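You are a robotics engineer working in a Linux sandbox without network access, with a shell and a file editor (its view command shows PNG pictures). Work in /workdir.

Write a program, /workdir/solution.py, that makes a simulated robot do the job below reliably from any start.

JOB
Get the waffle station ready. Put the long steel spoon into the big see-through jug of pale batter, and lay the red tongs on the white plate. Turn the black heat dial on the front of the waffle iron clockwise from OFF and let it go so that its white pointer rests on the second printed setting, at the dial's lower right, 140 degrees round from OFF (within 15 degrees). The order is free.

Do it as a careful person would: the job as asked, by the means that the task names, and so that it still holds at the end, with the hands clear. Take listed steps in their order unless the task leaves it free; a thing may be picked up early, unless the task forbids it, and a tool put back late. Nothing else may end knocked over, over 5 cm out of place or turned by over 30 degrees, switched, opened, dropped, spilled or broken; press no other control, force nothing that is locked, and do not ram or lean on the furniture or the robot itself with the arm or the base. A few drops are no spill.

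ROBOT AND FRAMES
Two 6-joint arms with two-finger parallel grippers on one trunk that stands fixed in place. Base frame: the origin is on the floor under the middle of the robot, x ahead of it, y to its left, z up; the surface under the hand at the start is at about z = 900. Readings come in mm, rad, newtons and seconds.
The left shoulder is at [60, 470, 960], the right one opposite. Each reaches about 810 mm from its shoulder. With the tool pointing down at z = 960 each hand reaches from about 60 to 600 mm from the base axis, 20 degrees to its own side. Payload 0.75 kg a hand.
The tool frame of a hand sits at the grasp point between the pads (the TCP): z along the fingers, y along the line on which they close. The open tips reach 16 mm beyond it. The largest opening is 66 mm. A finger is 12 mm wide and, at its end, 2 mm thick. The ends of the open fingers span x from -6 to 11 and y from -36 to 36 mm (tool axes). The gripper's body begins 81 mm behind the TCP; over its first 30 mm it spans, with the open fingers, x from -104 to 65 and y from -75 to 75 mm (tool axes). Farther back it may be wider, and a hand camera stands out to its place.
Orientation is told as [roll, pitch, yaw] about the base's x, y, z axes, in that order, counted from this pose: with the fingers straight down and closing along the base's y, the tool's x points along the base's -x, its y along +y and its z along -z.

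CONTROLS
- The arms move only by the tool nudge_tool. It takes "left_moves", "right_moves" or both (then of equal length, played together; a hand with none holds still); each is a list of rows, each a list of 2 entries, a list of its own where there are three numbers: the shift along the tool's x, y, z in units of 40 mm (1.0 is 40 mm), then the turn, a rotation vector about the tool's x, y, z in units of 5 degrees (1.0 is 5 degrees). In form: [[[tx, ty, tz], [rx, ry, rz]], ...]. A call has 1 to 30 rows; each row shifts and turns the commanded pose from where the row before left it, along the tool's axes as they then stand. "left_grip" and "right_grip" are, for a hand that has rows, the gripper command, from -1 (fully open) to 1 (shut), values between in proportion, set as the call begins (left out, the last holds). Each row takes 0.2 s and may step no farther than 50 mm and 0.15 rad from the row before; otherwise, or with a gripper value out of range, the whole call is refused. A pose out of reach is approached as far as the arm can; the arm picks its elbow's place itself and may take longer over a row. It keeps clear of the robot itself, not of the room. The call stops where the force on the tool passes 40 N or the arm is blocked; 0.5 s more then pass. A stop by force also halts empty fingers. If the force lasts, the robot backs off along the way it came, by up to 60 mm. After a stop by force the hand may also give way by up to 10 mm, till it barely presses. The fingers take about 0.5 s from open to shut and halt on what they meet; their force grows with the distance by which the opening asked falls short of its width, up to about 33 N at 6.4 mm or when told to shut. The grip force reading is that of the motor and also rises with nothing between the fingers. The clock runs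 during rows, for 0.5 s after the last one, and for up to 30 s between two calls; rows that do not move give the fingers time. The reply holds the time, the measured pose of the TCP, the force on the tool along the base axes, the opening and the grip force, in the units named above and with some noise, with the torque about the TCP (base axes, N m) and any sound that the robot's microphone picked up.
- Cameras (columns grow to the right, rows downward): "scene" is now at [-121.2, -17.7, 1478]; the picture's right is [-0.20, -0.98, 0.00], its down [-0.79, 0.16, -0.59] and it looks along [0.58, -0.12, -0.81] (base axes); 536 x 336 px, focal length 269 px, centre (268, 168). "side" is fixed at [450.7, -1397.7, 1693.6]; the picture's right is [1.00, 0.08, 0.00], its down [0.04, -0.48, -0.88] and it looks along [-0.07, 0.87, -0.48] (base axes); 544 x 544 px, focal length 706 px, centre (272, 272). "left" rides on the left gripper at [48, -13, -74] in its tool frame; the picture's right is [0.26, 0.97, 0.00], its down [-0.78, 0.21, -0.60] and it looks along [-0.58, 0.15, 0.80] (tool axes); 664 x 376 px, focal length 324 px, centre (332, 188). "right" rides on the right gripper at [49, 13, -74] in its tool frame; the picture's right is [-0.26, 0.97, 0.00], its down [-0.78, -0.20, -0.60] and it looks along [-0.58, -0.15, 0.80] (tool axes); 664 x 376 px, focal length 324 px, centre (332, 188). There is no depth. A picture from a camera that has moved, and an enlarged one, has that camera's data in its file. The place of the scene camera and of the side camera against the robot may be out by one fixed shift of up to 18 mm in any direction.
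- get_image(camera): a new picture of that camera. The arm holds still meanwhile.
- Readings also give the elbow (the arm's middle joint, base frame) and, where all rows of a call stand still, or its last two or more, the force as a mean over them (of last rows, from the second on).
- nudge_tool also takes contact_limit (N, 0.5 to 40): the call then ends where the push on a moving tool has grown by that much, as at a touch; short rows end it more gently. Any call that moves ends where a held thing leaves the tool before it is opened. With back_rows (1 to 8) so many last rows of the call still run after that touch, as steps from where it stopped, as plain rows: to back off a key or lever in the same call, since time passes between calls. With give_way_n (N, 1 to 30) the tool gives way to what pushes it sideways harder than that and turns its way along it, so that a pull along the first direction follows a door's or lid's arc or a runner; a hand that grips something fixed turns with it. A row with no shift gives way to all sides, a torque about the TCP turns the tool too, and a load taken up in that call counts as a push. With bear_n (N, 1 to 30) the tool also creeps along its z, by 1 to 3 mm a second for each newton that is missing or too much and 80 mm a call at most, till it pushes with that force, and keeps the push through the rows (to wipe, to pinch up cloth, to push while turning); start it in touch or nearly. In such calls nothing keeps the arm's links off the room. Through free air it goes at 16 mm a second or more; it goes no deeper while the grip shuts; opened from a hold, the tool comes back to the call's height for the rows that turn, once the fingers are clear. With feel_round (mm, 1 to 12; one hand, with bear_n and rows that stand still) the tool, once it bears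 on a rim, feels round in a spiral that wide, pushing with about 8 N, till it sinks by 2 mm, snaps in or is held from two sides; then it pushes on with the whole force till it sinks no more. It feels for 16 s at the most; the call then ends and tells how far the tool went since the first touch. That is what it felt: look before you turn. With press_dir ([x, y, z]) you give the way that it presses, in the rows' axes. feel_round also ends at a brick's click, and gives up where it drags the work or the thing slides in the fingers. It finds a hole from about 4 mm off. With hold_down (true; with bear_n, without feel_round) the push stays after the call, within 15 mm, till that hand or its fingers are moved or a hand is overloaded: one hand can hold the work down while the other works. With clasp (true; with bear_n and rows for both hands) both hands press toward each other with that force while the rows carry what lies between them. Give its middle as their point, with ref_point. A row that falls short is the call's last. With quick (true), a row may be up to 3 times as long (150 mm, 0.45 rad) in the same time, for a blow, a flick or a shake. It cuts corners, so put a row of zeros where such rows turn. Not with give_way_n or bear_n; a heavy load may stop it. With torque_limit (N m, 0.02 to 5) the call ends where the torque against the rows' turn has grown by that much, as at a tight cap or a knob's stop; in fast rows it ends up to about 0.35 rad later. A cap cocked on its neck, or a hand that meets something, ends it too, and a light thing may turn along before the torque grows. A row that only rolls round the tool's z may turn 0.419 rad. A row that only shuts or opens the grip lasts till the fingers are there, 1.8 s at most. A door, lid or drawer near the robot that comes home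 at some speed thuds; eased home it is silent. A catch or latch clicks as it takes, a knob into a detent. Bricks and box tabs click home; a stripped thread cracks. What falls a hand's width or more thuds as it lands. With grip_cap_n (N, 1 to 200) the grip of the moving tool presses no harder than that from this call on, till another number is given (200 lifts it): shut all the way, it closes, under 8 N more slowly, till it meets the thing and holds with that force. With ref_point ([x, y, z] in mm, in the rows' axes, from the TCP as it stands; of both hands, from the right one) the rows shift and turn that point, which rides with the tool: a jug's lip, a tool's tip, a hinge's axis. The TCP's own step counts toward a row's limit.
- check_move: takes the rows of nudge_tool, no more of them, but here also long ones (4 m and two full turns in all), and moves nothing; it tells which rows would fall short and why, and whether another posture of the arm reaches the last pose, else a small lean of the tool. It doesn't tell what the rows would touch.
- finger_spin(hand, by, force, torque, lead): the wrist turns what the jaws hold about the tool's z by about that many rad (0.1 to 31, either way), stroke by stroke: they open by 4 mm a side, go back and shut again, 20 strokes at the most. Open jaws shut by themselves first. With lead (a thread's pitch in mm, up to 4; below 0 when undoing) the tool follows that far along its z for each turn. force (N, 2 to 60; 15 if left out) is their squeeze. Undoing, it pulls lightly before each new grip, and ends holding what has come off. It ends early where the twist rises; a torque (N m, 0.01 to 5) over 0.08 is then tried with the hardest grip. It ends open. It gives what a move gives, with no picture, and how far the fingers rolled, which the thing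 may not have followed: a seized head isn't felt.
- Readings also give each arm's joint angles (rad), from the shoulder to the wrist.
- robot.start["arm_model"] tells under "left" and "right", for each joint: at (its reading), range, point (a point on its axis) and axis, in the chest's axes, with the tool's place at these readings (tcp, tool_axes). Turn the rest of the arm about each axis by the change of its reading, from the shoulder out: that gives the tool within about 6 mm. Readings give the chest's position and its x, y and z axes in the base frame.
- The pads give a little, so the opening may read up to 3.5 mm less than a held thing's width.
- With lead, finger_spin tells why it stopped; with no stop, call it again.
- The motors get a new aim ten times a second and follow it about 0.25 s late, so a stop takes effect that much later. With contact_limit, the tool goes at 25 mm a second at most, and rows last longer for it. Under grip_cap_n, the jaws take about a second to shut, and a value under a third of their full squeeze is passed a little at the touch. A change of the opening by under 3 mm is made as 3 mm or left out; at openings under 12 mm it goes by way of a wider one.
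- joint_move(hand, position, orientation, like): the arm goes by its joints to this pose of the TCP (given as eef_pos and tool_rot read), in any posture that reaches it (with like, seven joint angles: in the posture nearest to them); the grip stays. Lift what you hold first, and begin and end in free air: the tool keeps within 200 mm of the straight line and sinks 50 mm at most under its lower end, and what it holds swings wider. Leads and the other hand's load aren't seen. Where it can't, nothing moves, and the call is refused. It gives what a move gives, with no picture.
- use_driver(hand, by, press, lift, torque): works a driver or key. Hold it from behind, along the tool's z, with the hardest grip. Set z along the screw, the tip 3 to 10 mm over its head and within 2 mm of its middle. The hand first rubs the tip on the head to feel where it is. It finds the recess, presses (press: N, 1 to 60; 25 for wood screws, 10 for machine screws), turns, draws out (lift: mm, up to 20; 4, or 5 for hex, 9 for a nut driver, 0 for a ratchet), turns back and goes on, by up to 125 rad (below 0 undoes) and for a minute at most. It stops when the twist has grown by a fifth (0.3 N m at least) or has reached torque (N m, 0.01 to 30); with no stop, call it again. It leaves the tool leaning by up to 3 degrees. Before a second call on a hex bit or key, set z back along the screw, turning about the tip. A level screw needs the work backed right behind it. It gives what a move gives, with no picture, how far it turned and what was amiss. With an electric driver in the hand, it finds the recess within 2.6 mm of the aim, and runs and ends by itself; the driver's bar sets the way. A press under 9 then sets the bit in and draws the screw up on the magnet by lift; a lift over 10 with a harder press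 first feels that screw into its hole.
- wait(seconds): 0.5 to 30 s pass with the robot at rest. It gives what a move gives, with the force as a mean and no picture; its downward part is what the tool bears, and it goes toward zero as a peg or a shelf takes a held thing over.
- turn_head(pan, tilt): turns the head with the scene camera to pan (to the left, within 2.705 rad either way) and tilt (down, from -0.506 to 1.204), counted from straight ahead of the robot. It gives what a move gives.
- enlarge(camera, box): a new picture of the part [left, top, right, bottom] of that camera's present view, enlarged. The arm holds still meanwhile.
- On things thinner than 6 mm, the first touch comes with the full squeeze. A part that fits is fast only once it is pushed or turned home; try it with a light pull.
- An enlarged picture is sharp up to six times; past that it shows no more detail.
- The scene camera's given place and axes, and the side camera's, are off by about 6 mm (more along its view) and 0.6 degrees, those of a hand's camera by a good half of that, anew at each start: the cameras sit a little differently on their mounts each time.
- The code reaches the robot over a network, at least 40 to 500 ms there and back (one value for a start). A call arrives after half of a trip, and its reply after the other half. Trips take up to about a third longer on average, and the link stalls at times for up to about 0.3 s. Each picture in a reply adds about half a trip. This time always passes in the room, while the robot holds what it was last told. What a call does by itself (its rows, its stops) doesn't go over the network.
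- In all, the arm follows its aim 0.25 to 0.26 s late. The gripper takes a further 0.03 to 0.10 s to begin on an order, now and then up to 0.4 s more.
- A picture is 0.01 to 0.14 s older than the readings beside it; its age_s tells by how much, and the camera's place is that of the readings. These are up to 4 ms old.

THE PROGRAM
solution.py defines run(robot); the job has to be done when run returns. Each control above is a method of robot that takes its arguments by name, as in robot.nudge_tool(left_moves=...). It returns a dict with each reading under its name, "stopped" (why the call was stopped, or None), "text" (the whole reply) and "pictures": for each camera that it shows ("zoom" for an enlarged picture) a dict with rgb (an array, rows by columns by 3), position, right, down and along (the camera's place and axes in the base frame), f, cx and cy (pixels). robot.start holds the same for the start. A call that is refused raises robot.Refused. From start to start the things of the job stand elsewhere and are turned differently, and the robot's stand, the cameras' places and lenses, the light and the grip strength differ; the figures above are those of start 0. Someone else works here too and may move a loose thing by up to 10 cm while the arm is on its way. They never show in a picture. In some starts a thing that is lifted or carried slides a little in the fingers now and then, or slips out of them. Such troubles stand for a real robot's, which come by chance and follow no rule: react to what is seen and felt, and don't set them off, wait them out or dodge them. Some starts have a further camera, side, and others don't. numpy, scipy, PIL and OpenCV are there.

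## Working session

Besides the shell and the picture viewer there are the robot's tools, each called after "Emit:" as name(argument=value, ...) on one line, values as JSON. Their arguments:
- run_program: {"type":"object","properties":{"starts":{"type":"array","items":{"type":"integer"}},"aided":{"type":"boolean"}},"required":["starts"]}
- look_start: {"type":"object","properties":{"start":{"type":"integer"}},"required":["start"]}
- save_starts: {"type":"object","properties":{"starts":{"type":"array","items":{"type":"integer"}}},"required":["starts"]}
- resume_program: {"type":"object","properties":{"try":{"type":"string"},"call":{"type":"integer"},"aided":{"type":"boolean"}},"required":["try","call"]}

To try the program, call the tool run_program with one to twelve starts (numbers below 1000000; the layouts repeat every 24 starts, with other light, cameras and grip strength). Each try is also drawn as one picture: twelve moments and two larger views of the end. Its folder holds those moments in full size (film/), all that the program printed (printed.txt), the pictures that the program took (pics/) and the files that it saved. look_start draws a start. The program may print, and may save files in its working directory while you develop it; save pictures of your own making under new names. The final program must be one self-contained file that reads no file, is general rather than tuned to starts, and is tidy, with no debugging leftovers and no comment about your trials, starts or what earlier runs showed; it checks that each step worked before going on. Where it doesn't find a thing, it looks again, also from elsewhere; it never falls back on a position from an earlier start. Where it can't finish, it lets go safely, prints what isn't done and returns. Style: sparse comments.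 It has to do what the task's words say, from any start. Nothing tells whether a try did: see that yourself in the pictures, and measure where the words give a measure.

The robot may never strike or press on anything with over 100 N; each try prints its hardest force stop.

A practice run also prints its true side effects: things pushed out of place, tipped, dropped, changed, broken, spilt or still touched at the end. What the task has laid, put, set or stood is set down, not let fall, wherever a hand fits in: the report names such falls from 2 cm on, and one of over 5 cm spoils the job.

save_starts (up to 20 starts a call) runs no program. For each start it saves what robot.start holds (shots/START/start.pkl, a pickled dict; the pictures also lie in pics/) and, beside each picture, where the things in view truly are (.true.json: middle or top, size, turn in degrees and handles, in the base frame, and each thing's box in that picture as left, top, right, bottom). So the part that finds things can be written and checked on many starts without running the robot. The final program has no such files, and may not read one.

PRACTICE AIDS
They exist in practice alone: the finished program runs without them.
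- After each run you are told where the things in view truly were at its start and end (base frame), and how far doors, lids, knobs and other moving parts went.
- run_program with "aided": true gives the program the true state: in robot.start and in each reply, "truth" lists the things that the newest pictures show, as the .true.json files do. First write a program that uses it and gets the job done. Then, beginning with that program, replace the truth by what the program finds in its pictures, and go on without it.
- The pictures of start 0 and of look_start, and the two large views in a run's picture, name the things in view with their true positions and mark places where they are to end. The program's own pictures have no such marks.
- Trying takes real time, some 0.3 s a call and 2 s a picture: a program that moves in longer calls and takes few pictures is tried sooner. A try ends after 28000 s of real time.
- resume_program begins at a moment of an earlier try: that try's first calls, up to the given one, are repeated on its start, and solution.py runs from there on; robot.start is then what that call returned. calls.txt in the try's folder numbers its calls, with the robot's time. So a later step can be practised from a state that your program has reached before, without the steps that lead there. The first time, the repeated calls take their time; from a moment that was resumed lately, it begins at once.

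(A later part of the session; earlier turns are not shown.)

```bash
cd /workdir && cat build.sh && cat src/a_head.py src/dbg.py && cat src/b_see.py
```

```text
cd /workdir; cat src/a_head.py src/dbg.py src/b_see.py src/c_arm.py src/d_job.py > solution.py; python3 -c "import solution"
"""Waffle station: spoon into the batter jug, tongs onto the plate, heat dial to its second setting.

Lengths are in mm and angles in rad. A pose is a 4 x 4 matrix in the base frame.
"""
import itertools
from collections import Counter, namedtuple
from contextlib import suppress

import cv2
import numpy as np
from numpy.linalg import inv, norm
from scipy.optimize import least_squares
from scipy.spatial.transform import Rotation

DEG = np.pi / 180
X, Y, Z = np.eye(3)
DOWN = np.diag([-1.0, 1.0, -1.0])
COUNTER, COUNTER_EDGE = 900.0, 200.0

# The things, in their own frames.
SPOON_PROFILE = np.array([  # along, half width, height
    [-94, 0, 2], [-92, 4, 2], [-86, 6, 2], [-65, 6, 2], [-50, 5.3, 4], [-30, 4.5, 7.5], [0, 3.5, 12],
    [25, 2.8, 15], [32, 3, 15], [38, 11, 15], [48, 17.5, 14], [62, 19.5, 12], [76, 17, 11], [88, 10, 11],
    [94, 0, 11]])
TONGS_SLEEVE, TONGS_BLADE = (-109, 35), (79, 135)
PLATE_RADIUS, PLATE_HEIGHT = 99.3, 19
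JUG_FOOT, JUG_MOUTH, JUG_HEIGHT, JUG_HANDLE, JUG_FLOOR, BATTER = 42.5, 53.3, 144, 88, 6, 62
PANEL_WORDS = [  # text, right of the dial, above it, width, height
    ("OFF", 0, 32.3, 15.2, 6.0), ("160", 29.3, 11.0, 14.5, 6.8), ("190", 20.0, -24.7, 14.7, 6.8),
    ("220", -15.7, -27.9, 15.0, 6.8), ("HEAT", 80.7, -28.9, 25.0, 6.8), ("READY", 118.9, -28.9, 30.4, 6.8),
    ("WAFFLE", 77.1, 8.9, 23.9, 4.7), ("BAKER", 101.3, 8.9, 19.9, 4.7), ("DONE", 202.6, 22.5, 24.7, 6.6),
    ("HOT", 177.7, -26.9, 25.0, 8.8), ("PLATES", 216.8, -26.9, 45.7, 8.8)]
DIAL_HEIGHT, SKIRT_RADIUS, SKIRT_FRONT, FIN_HOLD, FIN_FRONT = 64, 20, 8, 19, 22.3
POINTER = (1.0, 14.0)
DIAL_GOAL = 140 * DEG

# What the arms keep clear of: boxes (low, high) and a radius by which their sides are rounded out.
SOLIDS = {
    "spoon": [((-95, -15, 0), (95, 15, 18), 5)],
    "tongs": [((-145, -30, 0), (135, 30, 30), 5)],
    "plate": [((0, 0, 0), (0, 0, PLATE_HEIGHT), PLATE_RADIUS)],
    "jug": [((0, 0, 0), (0, 0, JUG_HEIGHT), JUG_HANDLE)],
    "dial": [((0, -272, -64), (400, 50, 48), 0),  # the iron's body
             ((50, -210, 0), (400, 15, 216), 0),  # its lid
             ((-25, -165, 111), (60, -35, 171), 0),  # the lid's handle
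             ((55, 570, -64), (400, 900, 450), 0),  # the blender
             ((150, -900, -64), (400, 900, 900), 0)]}  # what stands along the wall

# The hand, in the tool frame.
TIP = np.array([3.0, 0.0, 16.0])
FINGER_OUTLINE = np.array([[14.3, 45.2, -14], [8.0, 32.7, 16], [-1.9, 32.4, 15.3], [-11.9, 35.05, -14]])
HAND_BOXES = [((-25, -45, -81), (31, 45, -50)), ((-25, -75, -104), (25, 75, -81)),
              ((25, -30, -95), (65, 30, -72)), ((-108, -22, -140), (-25, 22, -95)),
              ((-30, -30, -220), (30, 30, -104))]
FINGER_BOX = ((-6, -36, -20), (11, 36, 16))
FULL_GAP, EMPTY_GAP = 66.0, 2.0
STILL = [[0, 0, 0], [0, 0, 0]]

# The arm. Its joints are: swing, lean, elbow, forearm roll, wrist bend, hand roll.
SHOULDER = np.array([60.0, 470.0, 960.0])
UPPER_ARM, FOREARM, WRIST, FOREARM_RADIUS = 305.9, 300.0, 199.7, 35
JOINT_LOW = np.array([-2.95, -1.5, 0.15, -2.95, 0.15, -2.95])
JOINT_HIGH = np.array([2.95, 1.4, 2.6, 2.95, 2.18, 2.95])
JOINT_COMFORT = np.array([0.2, 0.2, 0.3, 0.2, 0.15, 0.15])


class Trouble(Exception):
    """A step did not work out."""


# ---------------------------------------------------------------- geometry

def turn(vector):
    return Rotation.from_rotvec(vector).as_matrix()


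def pose(place=(0, 0, 0), axes=np.eye(3)):
    """One pose, or a stack of them."""
    result = np.zeros(np.broadcast_shapes(np.shape(place)[:-1], np.shape(axes)[:-2]) + (4, 4))
    result[..., :3, :3], result[..., :3, 3], result[..., 3, 3] = axes, place, 1
    return result


def lying(x, y, yaw=0.0, z=COUNTER):
    return pose([x, y, z], turn(yaw * Z))


def at(frame, points):
    points = np.asarray(points, float)
    if points.ndim == 1:
        return frame[..., :3, :3] @ points + frame[..., :3, 3]
    return points @ np.swapaxes(frame[..., :3, :3], -1, -2) + frame[..., None, :3, 3]


def shifted(frame, shift):
    return pose(shift) @ frame


def turn_of(frame):
    return Rotation.from_matrix(frame[..., :3, :3]).as_rotvec()


def apart(a, b):
    return norm((a - b)[..., :3, 3], axis=-1)


def unit(vector):
    return vector / norm(vector, axis=-1, keepdims=True)


def grid(*ranges):
    return np.stack(np.meshgrid(*ranges, indexing="ij"), -1).reshape(-1, len(ranges))


def box_points(low, high):
    return grid(*(np.linspace(a, b, int((b - a) // 60) + 2) for a, b in zip(low, high)))


def circle(centres, radius, height, angles):
    offsets = np.stack(np.broadcast_arrays(radius * np.cos(angles), radius * np.sin(angles), height), -1)
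    return centres[:, None] + offsets


def distance(points, solids):
    nearest = np.full(points.shape[:-1], np.inf)
    for frame, low, high, radius in solids:
        local = at(inv(frame), points)
        beyond = np.maximum(np.maximum(low - local, local - high), 0)
        aside = np.maximum(np.hypot(beyond[..., 0], beyond[..., 1]) - radius, 0)
        nearest = np.minimum(nearest, np.hypot(aside, beyond[..., 2]))
    return nearest


def best_of(score, options):
    values = np.concatenate([score(options[i:i + 2000]) for i in range(0, len(options), 2000)])
    return options[np.argmax(values)], values.max()


def climb(score, start, steps, rounds=3):
    """Pattern search with shrinking steps."""
    pattern = grid(*[np.array([0, -1, 1, -2, 2]) * step for step in steps])
    for k in range(rounds):
        start, value = best_of(score, start + pattern * 0.5 ** k)
    return start, value


def adjust(score, frame, shifts, turns=(), rounds=3):
    """The best pose near a given one, searched in steps of these shifts and turns (base axes)."""
    steps = np.array([np.r_[shift, 0, 0, 0] for shift in shifts] + [np.r_[0, 0, 0, spin] for spin in turns])

    def moved(amounts):
        twist = amounts @ steps
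        return pose(frame[:3, 3] + twist[..., :3], turn(twist[..., 3:]) @ frame[:3, :3])

    return moved(climb(lambda p: score(moved(p)), np.zeros(len(steps)), np.ones(len(steps)), rounds)[0])


np.set_printoptions(precision=1, suppress=True, linewidth=220)
QUIET=False
def DBG(*a):
    if not QUIET: print(*[(f'{x:.2f}' if isinstance(x,(float,np.floating)) else (f'{x[:3,3]}{turn_of(x)/DEG}' if getattr(x,'shape',0)==(4,4) else x)) for x in a])
import pickle
def SAVE(tag,*a):
    import os
    k=0
    while os.path.exists(f'{tag}{k}.pkl'): k+=1
    pickle.dump([dict(rgb=np.uint8(x.rgb),position=x.origin,right=x.axes[0],down=x.axes[1],along=x.axes[2],f=x.f,cx=x.centre[0]+.5,cy=x.centre[1]+.5) if hasattr(x,'hidden') else x for x in a],open(f'{tag}{k}.pkl','wb'))
def END(): print(' '*3000+'.')
import atexit
OPT={}
ONLY=['tongs','dial','spoon']
def LOOK(st,arm):
    if arm.load:
        r=st.robot.r.get_image(camera=arm.name); t={t['name']:t for t in r.get('truth',[])}.get(arm.load,{})
        F=shifted(arm.tool,-arm.offset)@inv(arm.grip)
        DBG(' look',arm.load,F[:3,3],t.get('centre'),t.get('size'))
        v=View(r['pictures'][arm.name]); v.origin+=arm.tool[:3,:3]@arm.camera_shift
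        SAVE('hand_'+arm.load,v,arm.tool,arm.grip,arm.gap)
        if arm.load=='spoon' and F[2,3]>1080: SAVE('held',st.zoom(F[:3,3],190),F,st.where['jug'],arm.grip)
class WRAP:
    def __init__(s,r): s.r=r; s.start=r.start; s.Refused=r.Refused; s.n=0
    def __getattr__(s,k):
        def f(**a):
            o=getattr(s.r,k)(**a); s.n+=1
            if k=='nudge_tool':
                h='left' if 'left_moves' in a else 'right'
                t={t['name']:t for t in o.get('truth',[])}
                DBG(f'     #{s.n} t{o["time"]}',h[0],len(a[h+'_moves']),{k[-5:]:round(float(v),2) for k,v in a.items() if not isinstance(v,list)},np.array(o[h+'_eef_pos']),'F',np.array(o[h+'_wrist_force']).round(),'gap',o[h+'_finger_gap'],o[h+'_gripper_force'],str(o['stopped'] or '')[:70],t.get('waffle heat dial',{}).get('now',''),*[l[:150] for l in o['text'].split('\n') if not l.startswith(('left_','right_','chest','head','time','left joints','right joints','stopped'))])
            return o
        return f


# ---------------------------------------------------------------- seeing

class View:
    """A picture with its camera. Pixels that are hidden or out of the picture sample as NaN."""

    def __init__(self, picture, doubt=0.6 * DEG):
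        self.doubt = doubt  # how far the camera's axes may be off
        self.rgb = np.asarray(picture["rgb"], np.float32)
        self.origin = np.array(picture["position"], float)
        self.axes = np.array([picture["right"], picture["down"], picture["along"]], float)
        self.f = picture["f"]
        self.centre = np.array([picture["cx"], picture["cy"]]) - 0.5
        self.hidden = np.zeros(self.rgb.shape[:2], bool)

    def pixels(self, points):
        local = (points - self.origin) @ self.axes.T
        return self.centre + self.f * local[..., :2] / np.maximum(local[..., 2:], 1.0)

    def scale(self, point):
        return self.f / norm(point - self.origin)

    def ray(self, point):
        return unit(point - self.origin)

    def level(self, frame, z, point):
        """The pose slid to height z along the line of sight to one of its points."""
        ray = self.ray(at(frame, point))
        return shifted(frame, ray * (z - frame[2, 3]) / ray[2])

    def channel(self, weights, blur=0.8):
        logs = np.log(cv2.GaussianBlur(self.rgb, (0, 0), max(blur, 0.5)) + 6)
        return np.where(self.hidden, np.nan, logs @ np.float32(weights)).astype(np.float32)

    def sample(self, image, points):
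        return lookup(image, self.pixels(points))

    def across(self, image, curve, reach):
        """Samples on the left and on the right of a curve, as one walks along it in the picture."""
        pixels = self.pixels(curve)
        ahead = np.gradient(pixels, axis=-2)
        left = ahead[..., ::-1] * [reach, -reach] / (norm(ahead, axis=-1, keepdims=True) + 1e-9)
        return lookup(image, pixels + left), lookup(image, pixels - left)


def lookup(image, pixels):
    flat = np.clip(pixels, -9, 9999).astype(np.float32).reshape(-1, pixels.shape[-2], 2)
    values = cv2.remap(image, flat, None, cv2.INTER_LINEAR, borderValue=np.nan)
    return values.reshape(pixels.shape[:-1])


def votes(contrast, clear):
    return np.nan_to_num(np.tanh(contrast / clear)).mean(-1)


def camera_offset(view, tool):
    """Where the hand's camera truly sits, in tool axes from its given place, by the open fingers' edges."""
    image = view.channel([0.5, 0.5, 0])
    edges = [(at(tool, np.linspace(a, b, 14)[1:-1] * [1, side, 1]), side)
             for side in (-1, 1) for a, b in zip(FINGER_OUTLINE, FINGER_OUTLINE[1:])]

    def score(offsets, reach):
        total = 0
        for edge, side in edges:
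            left, right = view.across(image, edge - (offsets @ tool[:3, :3].T)[:, None], reach)
            total += votes(side * (right - left), 0.6)
        return total / len(edges)

    offset, _ = best_of(lambda p: score(p, 4), grid(*[np.arange(-12, 12.1, 1.2)] * 3))
    offset, _ = climb(lambda p: score(p, 2), offset, [0.6] * 3, 2)
    offset, _ = climb(lambda p: score(p, 0.7), offset, [0.3] * 3)
    return offset, score(offset[None], 3)[0]


def hide_fingers(view, tool, gap):
    back, front, heel, lower = FINGER_OUTLINE - [0, (FULL_GAP - gap) / 2, 0]
    outline = np.array([front + 2.4 * (back - front), front, heel, heel + 2.4 * (lower - heel)])
    corners = np.vstack([outline, np.c_[outline[:, 0], np.full(4, gap / 2), outline[:, 2]]])
    mask = np.zeros(view.hidden.shape, np.uint8)
    for side in (-1, 1):
        cv2.fillPoly(mask, [cv2.convexHull(view.pixels(at(tool, corners * [1, side, 1])).astype(np.int32))], 1)
    view.hidden = cv2.dilate(mask, np.ones((11, 11), np.uint8)) > 0


def floor_plan(middle, span, cell=2.0):
    steps = np.arange(-span, span + 0.1, cell)
    return middle + grid(steps, steps, [0]).reshape(len(steps), len(steps), 3)


def sweep(plan, evidence, parts, middle, span, heading):
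    """Likely poses of a shape on a floor plan; each part is a pair of inner and outer points."""
    allowed = (np.abs(plan - middle)[..., :2] <= span).all(-1)
    cell = plan[1, 0, 0] - plan[0, 0, 0]
    half = int(max(np.abs(outer[:, :2]).max() for _, outer in parts) * 1.1 / cell) + 2
    unseen = np.float32(np.isnan(evidence)) / 2
    evidence = cv2.GaussianBlur(np.nan_to_num(evidence), (0, 0), 0.8)
    found = []
    for yaw in np.arange(0, 360, 4) * DEG if heading is None else heading + np.arange(-12, 13, 3) * DEG:
        total = allowed.astype(np.float32)
        for part in parts:
            kernel = np.zeros((2 * half + 1,) * 2, np.float32)
            for points, sign in zip(part, (1, -1)):
                index = np.rint(at(lying(0, 0, yaw), points)[:, :2] / cell).astype(int) + half
                np.add.at(kernel, tuple(index.T), sign / len(points))
            response = cv2.filter2D(evidence, -1, kernel, borderType=cv2.BORDER_CONSTANT)
            if heading is not None:
                response += cv2.filter2D(unseen, -1, np.maximum(kernel, 0))
            total *= np.maximum(response, 0) + 0.05
        peak = np.unravel_index(np.argmax(total), total.shape)
        found.append((total[peak], *plan[peak][:2], yaw))
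    return [lying(*entry[1:], middle[2]) for entry in sorted(found, reverse=True)[:5]]


def spoon_edge(margin, first=-94, last=94):
    """Points round the spoon's outline, that much outside it."""
    along, width, height = SPOON_PROFILE.T
    length = np.r_[0, np.cumsum(np.hypot(np.diff(along), np.diff(width)))]
    stations = np.r_[0.5:9:1.0, 10:length[-1]:4.0]
    side = np.stack([np.interp(stations, length, v) for v in (along, width, height)], -1)
    normal = np.cross(Z, np.gradient(side, axis=0))
    keep = (side[:, 0] >= first) & (side[:, 0] <= last)
    side = (side + margin * normal / norm(normal, axis=1, keepdims=True))[keep]
    return np.vstack([side, side * [1, -1, 1]])


def spoon_contrast(view, near):
    """A function that gives the contrast along the outline of a spoon at each of some poses."""
    image = view.channel([0.25, 0.15, 0.6], 0.5 * view.scale(near))

    def contrast(frames, margin):
        outer, inner = (view.sample(image, at(frames, spoon_edge(m))) for m in (margin, -margin))
        return np.maximum(outer - inner, 0.5 * (inner - outer))

    return contrast


def fit_spoon(view, frame, depth=8.0):
    """The spoon's pose near a guess, how well it fits and which share of the outline is in view."""
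    contrast = spoon_contrast(view, frame[:3, 3])
    ray = depth * view.ray(frame[:3, 3])
    frame = adjust(lambda f: votes(contrast(f, 3), 0.5), frame, [3 * X, 3 * Y, ray], [2.5 * DEG * Z], 2)
    frame = adjust(lambda f: votes(contrast(f, 1.5), 0.6), frame, [X, Y, ray / 2], [0.7 * DEG * Z])
    final = contrast(frame, 2.5)
    seen = np.isfinite(final).mean()
    return frame, votes(final, 0.3) / max(seen, 0.1), seen


def find_spoon(view, middle, span, heading=None):
    plan = floor_plan(middle + 9 * Z, span + 110)
    tone = view.sample(view.channel([0.25, 0.15, 0.6], 0.8 * view.scale(middle)), plan)
    if np.isfinite(tone).sum() < 2000:
        return None, 0
    filled = np.uint8(np.nan_to_num(tone, nan=np.nanmedian(tone)) * 45)
    darker = cv2.medianBlur(filled, 41) / np.float32(45) - tone
    evidence = np.clip(np.maximum(darker, -0.7 * darker) / 0.4, 0, 1) * (1 - view.sample(redness(view), plan))
    parts = [(spoon_edge(-3, -84, 28), spoon_edge(6, -84, 28)), (spoon_edge(-4, 36), spoon_edge(6, 36))]
    fits = [fit_spoon(view, guess) for guess in sweep(plan, evidence, parts, middle, span, heading)]
    return max(((frame, fit * min(1, seen / 0.7)) for frame, fit, seen in fits), key=lambda found: found[1])


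def redness(view, blur=0.8):
    excess = view.channel([1, -1.4, 0.4], 0.7)
    red = np.clip((excess - 0.35) / 0.25, 0, 1)
    spread = cv2.GaussianBlur(np.nan_to_num(red), (0, 0), max(blur, 0.5))
    return np.where(view.hidden, np.nan, spread).astype(np.float32)


def tongs_arms(along, outward=0.0):
    side = np.stack([along, 19.6 + 0.104 * along + outward, along * 0 + 15], -1)
    return np.vstack([side, side * [1, -1, 1]])


def fit_tongs(view, frame, depth=8.0):
    """The tongs' pose near a guess, how well it fits and which share of the red parts is in view."""
    scale, ray = view.scale(frame[:3, 3]), view.ray(frame[:3, 3])
    soft, sharp = redness(view, 4 * scale), redness(view, 1.2 * scale)
    ends, inward = np.r_[TONGS_SLEEVE, TONGS_BLADE], np.array([1, -1, 1, -1])
    red = tongs_arms(np.r_[np.linspace(*TONGS_SLEEVE, 14), np.linspace(*TONGS_BLADE, 6), ends + 3 * inward])
    bare = tongs_arms(np.r_[(ends - 5 * inward)[1:], (ends - 10 * inward)[1:]])

    def score(frames):
        hits, misses = (view.sample(soft, at(frames, points)) for points in (red, bare))
        return np.nan_to_num(hits, nan=0.4).sum(-1) - np.nan_to_num(misses, nan=0.1).sum(-1)

    frame = adjust(score, frame, [4 * X, 4 * Y, depth * ray], [2.5 * DEG * Z], 4)
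    final = view.sample(sharp, at(frame, red))
    seen = np.isfinite(final).mean()
    return frame, np.mean(final > 0.3) / max(seen, 0.1), seen


def find_tongs(view, middle, span, heading=None):
    plan = floor_plan(middle + 15 * Z, span + 150)
    sleeve, blade = np.linspace(*TONGS_SLEEVE, 30), np.linspace(*TONGS_BLADE, 12)
    parts = [(tongs_arms(sleeve), tongs_arms(sleeve, 18)),
             (tongs_arms(blade), np.vstack([tongs_arms(blade, 22), tongs_arms(blade, -28)]))]
    evidence = view.sample(redness(view, 2 * view.scale(middle)), plan)
    if np.nansum(evidence) < 50:
        return None, 0
    fits = [fit_tongs(view, guess) for guess in sweep(plan, evidence, parts, middle, span, heading)]
    return max(((frame, fit * min(1, seen / 0.5)) for frame, fit, seen in fits), key=lambda found: found[1])


def find_plate(view, middle, span):
    image = view.channel([-0.3, 0, 1.3])
    angles = np.linspace(0, 2 * np.pi, 60, endpoint=False)

    def contrast(frames, margin):
        inner, outer = (view.sample(image, circle(frames[:, :3, 3], PLATE_RADIUS + m, PLATE_HEIGHT, angles))
                        for m in (-margin, margin))
        return inner - outer

    frame, _ = best_of(lambda f: votes(contrast(f, 8), 0.4), pose(floor_plan(middle, span, 6).reshape(-1, 3)))
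    ray = view.ray(frame[:3, 3])
    frame = adjust(lambda f: votes(contrast(f, 5), 0.6), frame, [4 * X, 4 * Y, 10 * ray], rounds=1)
    frame = adjust(lambda f: votes(contrast(f, 2), 1.0), frame, [2 * X, 2 * Y, 8 * ray], rounds=4)
    final = contrast(frame[None], 4)[0]
    return frame, votes(final, 0.3) / max(np.isfinite(final).mean(), 0.3)


def find_jug(view, middle, span):
    """The jug by its rim, the batter's edges and, unless it is seen from above, its walls and foot."""
    scale = view.scale(middle + BATTER * Z)
    blue, bright, yellow = (view.channel(w, 0.9 * scale) for w in ([0, 0.3, 0.7], [0.5, 0.5, 0], [0.5, 0.5, -1]))
    from_above = view.ray(middle)[2] < -0.93

    def ring(feet, height, angles, inset=0.0):
        return circle(feet, JUG_FOOT + (JUG_MOUTH - JUG_FOOT) * height / JUG_HEIGHT - inset, height, angles)

    def score(frames, reach):
        def step(image, curve, clear):
            inner, outer = view.across(image, curve, reach * scale)
            return votes(inner - outer, clear)

        feet = frames[:, :3, 3]
        toward = np.arctan2(view.origin[1] - feet[:, 1], view.origin[0] - feet[:, 0])[:, None]
        near, around = toward + np.linspace(-70, 70, 14) * DEG, toward + np.arange(0, 360, 10) * DEG
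        rim = ring(feet, JUG_HEIGHT, around)
        inner, outer = view.across(blue, rim, 1.3 * reach * scale)
        total = 2 * votes(view.sample(blue, rim) - 0.5 * (inner + outer) - 0.25 * np.abs(inner - outer), 0.05)
        if from_above:
            return (0.5 * total - step(yellow, rim, 0.1) + step(yellow, ring(feet, BATTER, around, 1.5), 0.1)) / 3
        total += step(bright, ring(feet, BATTER, near + np.pi, 1.5), 0.08)
        total += step(-yellow, ring(feet, BATTER, near, 1.5), 0.05) + step(bright, ring(feet, 4, near, 1), 0.1)
        for side in (-1, 1):
            wall = ring(feet, np.linspace(0.45, 0.95, 10) * JUG_HEIGHT, toward + side * 87 * DEG)
            total += 0.5 * side * step(blue, wall, 0.08)
        return total / 6

    places = floor_plan(middle, span, 3).reshape(-1, 3)
    if from_above:
        places = np.vstack([places + rise * Z for rise in (-24, -8, 8, 24)])
    frame, _ = best_of(lambda f: score(f, 3), pose(places))
    frame = adjust(lambda f: score(f, 2.2), frame, [1.5 * X, 1.5 * Y, 8 * view.ray(frame[:3, 3])], rounds=4)
    return frame, score(frame[None], 2.2)[0]


def shaft_in_jug(view, jug):
    """How clearly a dark shaft runs from the batter up past the rim."""
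    scale = view.scale(jug[:3, 3])
    image = view.channel([0.3, 0.4, 0.3], scale)
    share = np.linspace(0.1, 1.15, 16)[:, None]

    def score(params):
        low = np.c_[params[:, :2], np.full(len(params), BATTER)][:, None]
        high = circle(np.zeros((1, 3)), JUG_MOUTH - 4, JUG_HEIGHT, params[:, 2:])
        shaft = at(jug, low + share * (high - low))
        return votes(np.minimum(*view.across(image, shaft, 8 * scale)) - view.sample(image, shaft), 0.3)

    places = np.arange(-30, 31, 4.0)
    params, _ = best_of(score, grid(places, places, np.arange(0, 360, 4) * DEG))
    return climb(score, params, [1, 1, DEG])[1]


def lettering(text, width, height, cell):
    canvas = np.zeros((120, 90 * len(text)), np.uint8)
    cv2.putText(canvas, text, (10, 100), cv2.FONT_HERSHEY_SIMPLEX, 3, 255, 12)
    left, top, w, h = cv2.boundingRect(canvas)
    size = (round(width / cell), round(height / cell))
    return cv2.resize(canvas[top:top + h, left:left + w], size, interpolation=cv2.INTER_AREA) / np.float32(255)


def panel_patch(view, image, dial, right, up, size, cell):
    """The picture laid flat on the iron's front, round a point given from the dial's axis."""
    rows, cols = ((np.arange(n) - (n - 1) / 2) * cell for n in size)
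    local = grid([0], up - rows, -right - cols)[:, [0, 2, 1]].reshape(*size, 3)
    patch = view.sample(image, at(dial, local))
    known = np.isfinite(patch)
    patch = np.where(known, patch, np.median(patch[known]) if known.any() else 0).astype(np.float32)
    stroke = np.ones((int(4 / cell) | 1,) * 2, np.uint8)
    return np.minimum(cv2.morphologyEx(patch, cv2.MORPH_TOPHAT, stroke), 1.2) * known


def match(patch, template, blur):
    """How far right and up of the patch's middle the template fits best, in cells, and how well."""
    patch, template = (cv2.GaussianBlur(np.float32(a), (0, 0), blur) for a in (patch, template))
    patch[::2, ::2] += 0.05  # keeps blank areas from matching
    result = cv2.matchTemplate(patch, template, cv2.TM_CCOEFF_NORMED)
    _, quality, _, (col, row) = cv2.minMaxLoc(result)
    return col - (result.shape[1] - 1) / 2, (result.shape[0] - 1) / 2 - row, quality


def rough_dials(view, image, middle, span):
    """Where the dial with its settings fits best, and where that with the words beside it does."""
    layout = np.zeros((81, 181), np.float32)
    for text, right, up, width, height in PANEL_WORDS[:6]:
        word = lettering(text, width, height, 1.0)
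        row, col = round(40.5 - up - len(word) / 2), round(40.5 + right - word.shape[1] / 2)
        layout[row:row + len(word), col:col + word.shape[1]] = word
    layout[11:20, 106:174], layout[30:34, 106:174] = 0.35, 0.3  # the maker's name and the line under it
    ray = view.ray(middle)
    cv2.circle(layout, np.rint(40 + SKIRT_FRONT * ray[1:] / ray[0]).astype(int).tolist(), SKIRT_RADIUS, 1.0)
    guesses = [pose(middle + depth * X) for depth in np.arange(-span, span, 0.04 * norm(middle - view.origin))]
    for template in (layout[:, :81], layout):
        width, found = template.shape[1], []
        for guess in guesses:
            patch = panel_patch(view, image, guess, (width - 81) / 2, 0, (161, width + 2 * span), 1.0)
            right, up, quality = match(patch - cv2.blur(patch, (61, 1)), template, 1.8)
            found.append((quality, guess @ pose([0, -right, up])))
        yield max(found, key=lambda entry: entry[0])[1]


def fit_dial(view, image, start):
    dial, cell = start, 0.25
    for slack in (7, 3, 1.5):
        model, pixels = [], []
        for text, right, up, width, height in PANEL_WORDS:
            word = np.pad(lettering(text, width, height, cell), 8)
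            size = tuple(n + 2 * int(slack / cell) for n in word.shape)
            dx, dy, quality = match(panel_patch(view, image, dial, right, up, size, cell), word, 2.5)
            spot = np.array([0, -right - dx * cell, up + dy * cell])
            corners = at(dial, spot + 0.35 * grid([0], [-width, width], [-height, height]))
            if quality > 0.62 and np.isfinite(view.sample(image, corners)).all():
                model.append([0, -right, up])
                pixels.append(view.pixels(at(dial, spot)))
        if len(model) < 3:
            return None, 0
        noise = 0.3 * view.scale(dial[:3, 3])

        def misfit(v):
            seen = view.pixels(at(start @ pose(v[:3], turn(v[3:])), model))
            return np.r_[(seen - pixels).ravel() / noise, v[3:] / view.doubt]

        fit = least_squares(misfit, np.zeros(6), loss="soft_l1", x_scale=[1, 1, 1, DEG, DEG, DEG])
        dial = start @ pose(fit.x[:3], turn(fit.x[3:]))
    return dial, np.sum(norm(fit.fun[:-3].reshape(-1, 2), axis=1) < 3) / len(PANEL_WORDS)


def find_dial(view, middle, span):
    """The dial's pose (x into the panel, z to OFF) from the words that are printed round it."""
    image = view.channel([0.4, 0.6, 0], 0.25 * view.scale(middle))
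    return max((fit_dial(view, image, start) for start in rough_dials(view, image, middle, span)),
               key=lambda found: found[1])


def dial_face(spots, out):
    """Points that far out from the panel, from complex numbers: up + right * 1j."""
    return np.stack([np.full(spots.shape, -out), -spots.imag, spots.real], -1)


def fit_knob(view, dial, pointer):
    """The dial's pose from close by, by its white pointer and the bright ring round its skirt, or None."""
    scale, ray = view.scale(dial[:3, 3]), view.ray(dial[:3, 3])
    soft, sharp = (view.channel([0.3, 0.4, 0.3], blur * scale) for blur in (0.8, 0.35))
    around, along = np.exp(1j * np.arange(0, 360, 8) * DEG), np.exp(1j * pointer)
    radii = np.linspace(*POINTER, 9)

    def parts(frames, image):
        def tone(spots, out):
            return view.sample(image, at(frames, dial_face(spots, out)))

        outer, ring, inner = (tone((SKIRT_RADIUS + step) * around, SKIRT_FRONT) for step in (2, 0, -2))
        left, line, right = (tone((radii + 1j * step) * along, FIN_FRONT) for step in (-2.6, 0, 2.6))
        ends = line[:, [0, -1]] - tone(np.add(POINTER, [-2.5, 2.5]) * along, FIN_FRONT)
        return (votes(ring - 0.7 * inner - 0.3 * outer, 1.2), votes(line - np.maximum(left, right), 1.5),
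                0.5 * votes(ends, 1.5))

    steps = np.arange(-15, 15.1, 0.75)
    sideways = unit(np.cross(ray, Z))
    axes = np.array([sideways, np.cross(ray, sideways), ray])
    dial, _ = best_of(lambda f: sum(parts(f, soft)), shifted(dial, grid(steps, steps, [-8, -4, 0, 4, 8]) @ axes))
    dial = adjust(lambda f: sum(parts(f, sharp)), dial, axes * [[0.4], [0.4], [1.5]])
    ring, line, _ = parts(dial[None], sharp)
    DBG(' knob', ring[0], line[0], _[0])
    return dial if ring[0] > 0.15 and line[0] > 0.4 else None


def read_dial(view, dial):
    """The pointer's angle clockwise from OFF, or None."""
    image = view.channel([0.3, 0.4, 0.3], 0.4 * view.scale(dial[:3, 3]))
    radii = np.linspace(1, 15, 10)

    def line(params, along, aside):
        spot = (along + 1j * aside) * np.exp(1j * params[:, :1]) + params[:, 1:2] + 1j * params[:, 2:3]
        return view.sample(image, at(dial, dial_face(spot, FIN_FRONT)))

    def score(params):
        middle = line(params, radii, 0)
        ridge = middle - np.maximum(line(params, radii, 2.6), line(params, radii, -2.6))
        return votes(ridge, 1.5) + 0.3 * votes(middle - line(params, -4 - 0.7 * radii, 0), 1.5)

    offsets = np.arange(-3, 3.1, 0.75)
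    params, _ = best_of(score, grid(np.arange(-30, 240, 3) * DEG, offsets, offsets))
    params, quality = climb(score, params, [1.5 * DEG, 0.3, 0.3])
    DBG('pointer', params[0] / DEG, params[1:], quality)
    return params[0] if quality > 0.35 else None


# The finder, the least quality that counts from afar and from a hand, the height at rest, the middle, the size.
Kind = namedtuple("Kind", "find least least_near height middle radius")
KINDS = {
    "dial": Kind(find_dial, 0.35, 0.26, COUNTER + DIAL_HEIGHT, -100 * Y, 190),
    "plate": Kind(find_plate, 0.7, 0.4, COUNTER, PLATE_HEIGHT * Z, 200),
    "jug": Kind(find_jug, 0.4, 0.3, COUNTER, 100 * Z, 200),
    "tongs": Kind(find_tongs, 0.78, 0.6, COUNTER, 15 * Z, 240),
    "spoon": Kind(find_spoon, 0.72, 0.55, COUNTER, 9 * Z, 190)}
```

```bash
cd /workdir && cat src/c_arm.py
```

```text
# ---------------------------------------------------------------- moving

HAND_POINTS = np.vstack([box_points(*box) for box in HAND_BOXES])
FINGER_POINTS = box_points(*FINGER_BOX)
OUTLINES = {name: box_points(*SOLIDS[name][0][:2]) for name in ("tongs", "spoon")}


def about(axis, angles):
    return turn(np.multiply.outer(angles, axis))


class Arm:
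    """One arm. Its readings are off from what the head camera sees by about `offset`."""

    def __init__(self, robot, name):
        self.robot, self.name = robot, name
        side = 1 if name == "left" else -1
        self.shoulder = SHOULDER * [1, side, 1]
        self.rest = pose([240, 560 * side, 1170], DOWN)
        self.offset, self.slack = np.zeros(3), 0
        self.load, self.grip = None, None
        self.note(robot.start)
        self.camera_shift, self.camera_trust = np.zeros(3), 0.5
        self.calibrate(robot.start["pictures"][name])

    def note(self, reply):
        axes = Rotation.from_euler("xyz", reply[self.name + "_tool_rot"]).as_matrix() @ DOWN
        self.tool = pose(reply[self.name + "_eef_pos"], axes)
        self.joints = self.solve(self.tool)
        self.gap = reply[self.name + "_finger_gap"]

    def calibrate(self, picture):
        shift, trust = camera_offset(View(picture), self.tool)
        DBG('camera', self.name, shift, trust)
        if trust > self.camera_trust:
            self.camera_shift, self.camera_trust = shift, trust

    def view(self):
        picture = self.robot.get_image(camera=self.name)["pictures"][self.name]
        if self.camera_trust < 0.8 and self.gap > FULL_GAP - 1:
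            self.calibrate(picture)
        view = View(picture, 4 * DEG)
        view.origin += self.tool[:3, :3] @ self.camera_shift
        hide_fingers(view, self.tool, self.gap)
        return view

    def wrist(self, tool):
        return at(tool, -WRIST * Z) - self.shoulder

    def solve(self, tool):
        wrist = self.wrist(tool)
        cosine = (norm(wrist, axis=-1) ** 2 - UPPER_ARM ** 2 - FOREARM ** 2) / (2 * UPPER_ARM * FOREARM)
        swing, elbow = np.arctan2(wrist[..., 1], wrist[..., 0]), np.arccos(np.clip(cosine, -1, 1))
        lean = (np.arctan2(norm(wrist[..., :2], axis=-1), wrist[..., 2])
                - np.arctan2(FOREARM * np.sin(elbow), UPPER_ARM + FOREARM * np.cos(elbow)))
        hand = about(Y, -lean - elbow) @ about(Z, -swing) @ tool[..., :3, :3]
        return np.stack([swing, lean, elbow, np.arctan2(hand[..., 1, 2], hand[..., 0, 2]),
                         np.arccos(np.clip(hand[..., 2, 2], -1, 1)),
                         np.arctan2(hand[..., 2, 1], -hand[..., 2, 0])], -1)

    def forearm(self, joints):
        swing, lean, elbow = joints.T[:3]
        upper = pose(self.shoulder, about(Z, swing) @ about(Y, lean))
        return upper @ pose(UPPER_ARM * Z, about(Y, elbow)) @ pose(FOREARM * Z)

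    def forward(self, joints):
        roll, bend, spin = joints.T[3:]
        return self.forearm(joints) @ pose(axes=about(Z, roll) @ about(Y, bend) @ about(Z, spin)) @ pose(WRIST * Z)

    def clearance(self, joints, solids, points=HAND_POINTS):
        hand = distance(at(self.forward(joints), points) - self.offset, solids)
        forearm = distance(at(self.forearm(joints), -np.outer(np.arange(0, 301, 60), Z)) - self.offset, solids)
        return np.minimum(hand.min(-1), forearm.min(-1) - FOREARM_RADIUS)

    def ease(self, tools, solids):
        """For poses as the head camera has them: 1 where reach and room are ample, 0 or less where they fail."""
        tools = shifted(tools, self.offset)
        joints = self.solve(tools)
        ranges = (np.minimum(joints - JOINT_LOW, JOINT_HIGH - joints) / JOINT_COMFORT).min(-1)
        stretch = (UPPER_ARM + FOREARM - 10 - norm(self.wrist(tools), axis=-1)) / 35
        return np.minimum(np.min([ranges, stretch, (self.clearance(joints, solids) - 5) / 30], 0), 1)

    def send(self, rows, **options):
        reply = self.robot.nudge_tool(**{self.name + "_moves": rows}, **options)
        self.note(reply)
        if reply["stopped"]:
            self.slack = 0
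        if self.load and self.gap < EMPTY_GAP:
            lost, self.load = self.load, None
            raise Trouble(f"the {lost} slipped out of the fingers")
        return reply["stopped"]

    def move(self, path, stride=30):
        """Go through joint positions. Friction lets a rising shoulder trail its command by up to `play`."""
        play = 0.005 * DEG * norm(self.wrist(self.tool)[:2])
        aims = np.vstack([self.joints, path])
        for aim, lean in zip(aims, np.r_[0, np.diff(aims[:, 1])]):
            self.slack = np.clip(self.slack - 3 * lean, 0, play)
            aim[1] -= self.slack
        rows = []
        for start, end in zip(aims, aims[1:]):
            for count in itertools.count(1):
                tools = self.forward(np.linspace(start, end, count + 1))
                steps = inv(tools[:-1]) @ tools[1:]
                if norm(steps[:, :3, 3], axis=1).max() < stride and norm(turn_of(steps), axis=1).max() < 0.13:
                    break
            rows += np.stack([steps[:, :3, 3] / 40, turn_of(steps) / (5 * DEG)], 1).tolist()
        for first in range(0, len(rows), 30):
            stopped = self.send(rows[first:first + 30])
            if stopped:
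                raise Trouble(f"the {self.name} arm was stopped: {stopped}")
        self.slack = np.clip(self.joints[1] - aims[-1, 1], 0, play)

    def line(self, goal, leeway=0.08):
        count = int(apart(goal, self.tool) // 40) + 1
        share = np.arange(1, count + 1)[:, None] / count
        step = inv(self.tool) @ goal
        path = self.solve(self.tool @ pose(share * step[:3, 3], turn(share * turn_of(step))))
        if np.any(path < JOINT_LOW - leeway) or np.any(path > JOINT_HIGH + leeway):
            raise Trouble(f"the {self.name} arm does not reach there")
        return path

    def reach(self, goal, within, stride=20):
        """A straight move, repeated till the readings agree within so much along x, y and z."""
        for _ in range(4):
            self.move(self.line(goal), stride)
            DBG('   reach err', self.tool[:3, 3] - goal[:3, 3], turn_of(inv(goal) @ self.tool) / DEG)
            if norm((goal - self.tool)[:3, 3] / within) < 1:
                break

    def touch(self, expected, way, beyond):
        """Creep on till the tool rests on something; tells how far short of the expected pose it ends."""
        short = (expected - self.tool)[:3, 3] @ way
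        for count in range(60):
            self.send([STILL] * 4, bear_n=5, press_dir=(way @ self.tool[:3, :3]).tolist())
            before, short = short, (expected - self.tool)[:3, 3] @ way
            if short < -beyond or count and before - short < 1:
                break
        self.slack = 0
        DBG('   touch', (self.tool - expected)[:3, 3])
        return short

    def travel(self, goal, solids):
        """A long move, drawn up and in as far as the things on the way demand."""
        ends = np.array([self.tool, goal])
        wrists = self.wrist(ends)
        points = np.vstack([HAND_POINTS, FINGER_POINTS])
        if self.load:
            points = np.vstack([points, at(inv(self.grip), OUTLINES[self.load])])
        routes = []
        for height, radius in itertools.product((0, 290, 350, 410, 470), (600, 480, 400, 320)):
            up = np.maximum(wrists[:, 2:], height)
            out = np.minimum(norm(wrists[:, :2], axis=1, keepdims=True), radius)
            out = np.minimum(out, np.sqrt(np.maximum(595 ** 2 - up ** 2, 100 ** 2)))
            via = shifted(ends, np.c_[unit(wrists[:, :2]) * out, up] - wrists)
            for middle in ([], via[:1], via[1:], via):
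                path = self.solve(np.array([self.tool, *middle, goal]))
                path[1:-1] = np.clip(path[1:-1], JOINT_LOW, JOINT_HIGH)
                dense = np.vstack([np.linspace(a, b, int(np.abs(a - b).max() / 0.1) + 6)
                                   for a, b in zip(path, path[1:])])
                tips = self.forward(dense)[:, :3, 3]
                room = self.clearance(dense, solids, points)
                gone = np.r_[0, np.cumsum(norm(np.diff(tips, axis=0), axis=1))]
                wanted = np.minimum(50, np.minimum(room[0] + 0.2 * gone, room[-1] + 0.2 * (gone[-1] - gone)))
                overhang = max(0, COUNTER_EDGE + 60 - tips[:, 0].min()) if self.load else 0
                cost = 30 * (wanted - room).max() + 5 * overhang + gone[-1] + 10 * len(middle)
                routes.append((cost + 20 * np.abs(np.diff(path, axis=0)).sum(), room.min(), path[1:]))
        _, room, path = min(routes, key=lambda route: route[0])
        DBG('  travel', self.name, room, self.forward(path)[:, :3, 3].round().tolist())
        self.move(path, 30 if self.load else 40)

    def back_off(self, shift):
        self.move(self.line(shifted(self.tool, shift), 0.2), 12)

    def roll(self, angle, pivot):
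        """Roll the tool about a line through the pivot. A stop by force eases the strain, so it goes on."""
        goal = self.joints[5] + angle
        for _ in range(3):
            count = int(abs(goal - self.joints[5]) / 0.12) + 1
            rows = [[[0, 0, 0], [0, 0, (goal - self.joints[5]) / count / (5 * DEG)]]] * count
            if not self.send(rows, ref_point=list(pivot), **OPT) or self.gap < EMPTY_GAP:
                break

    def open_to(self, gap):
        self.load = None
        self.send([STILL] * 2, **{self.name + "_grip": 1 - 2 * min(gap, FULL_GAP) / FULL_GAP})

    def shut(self, force, widest):
        for _ in range(3):
            if not self.send([STILL] * 6, grip_cap_n=force, **{self.name + "_grip": 1}):
                break
        if not EMPTY_GAP < self.gap < widest:
            raise Trouble("the fingers found no proper hold")
```

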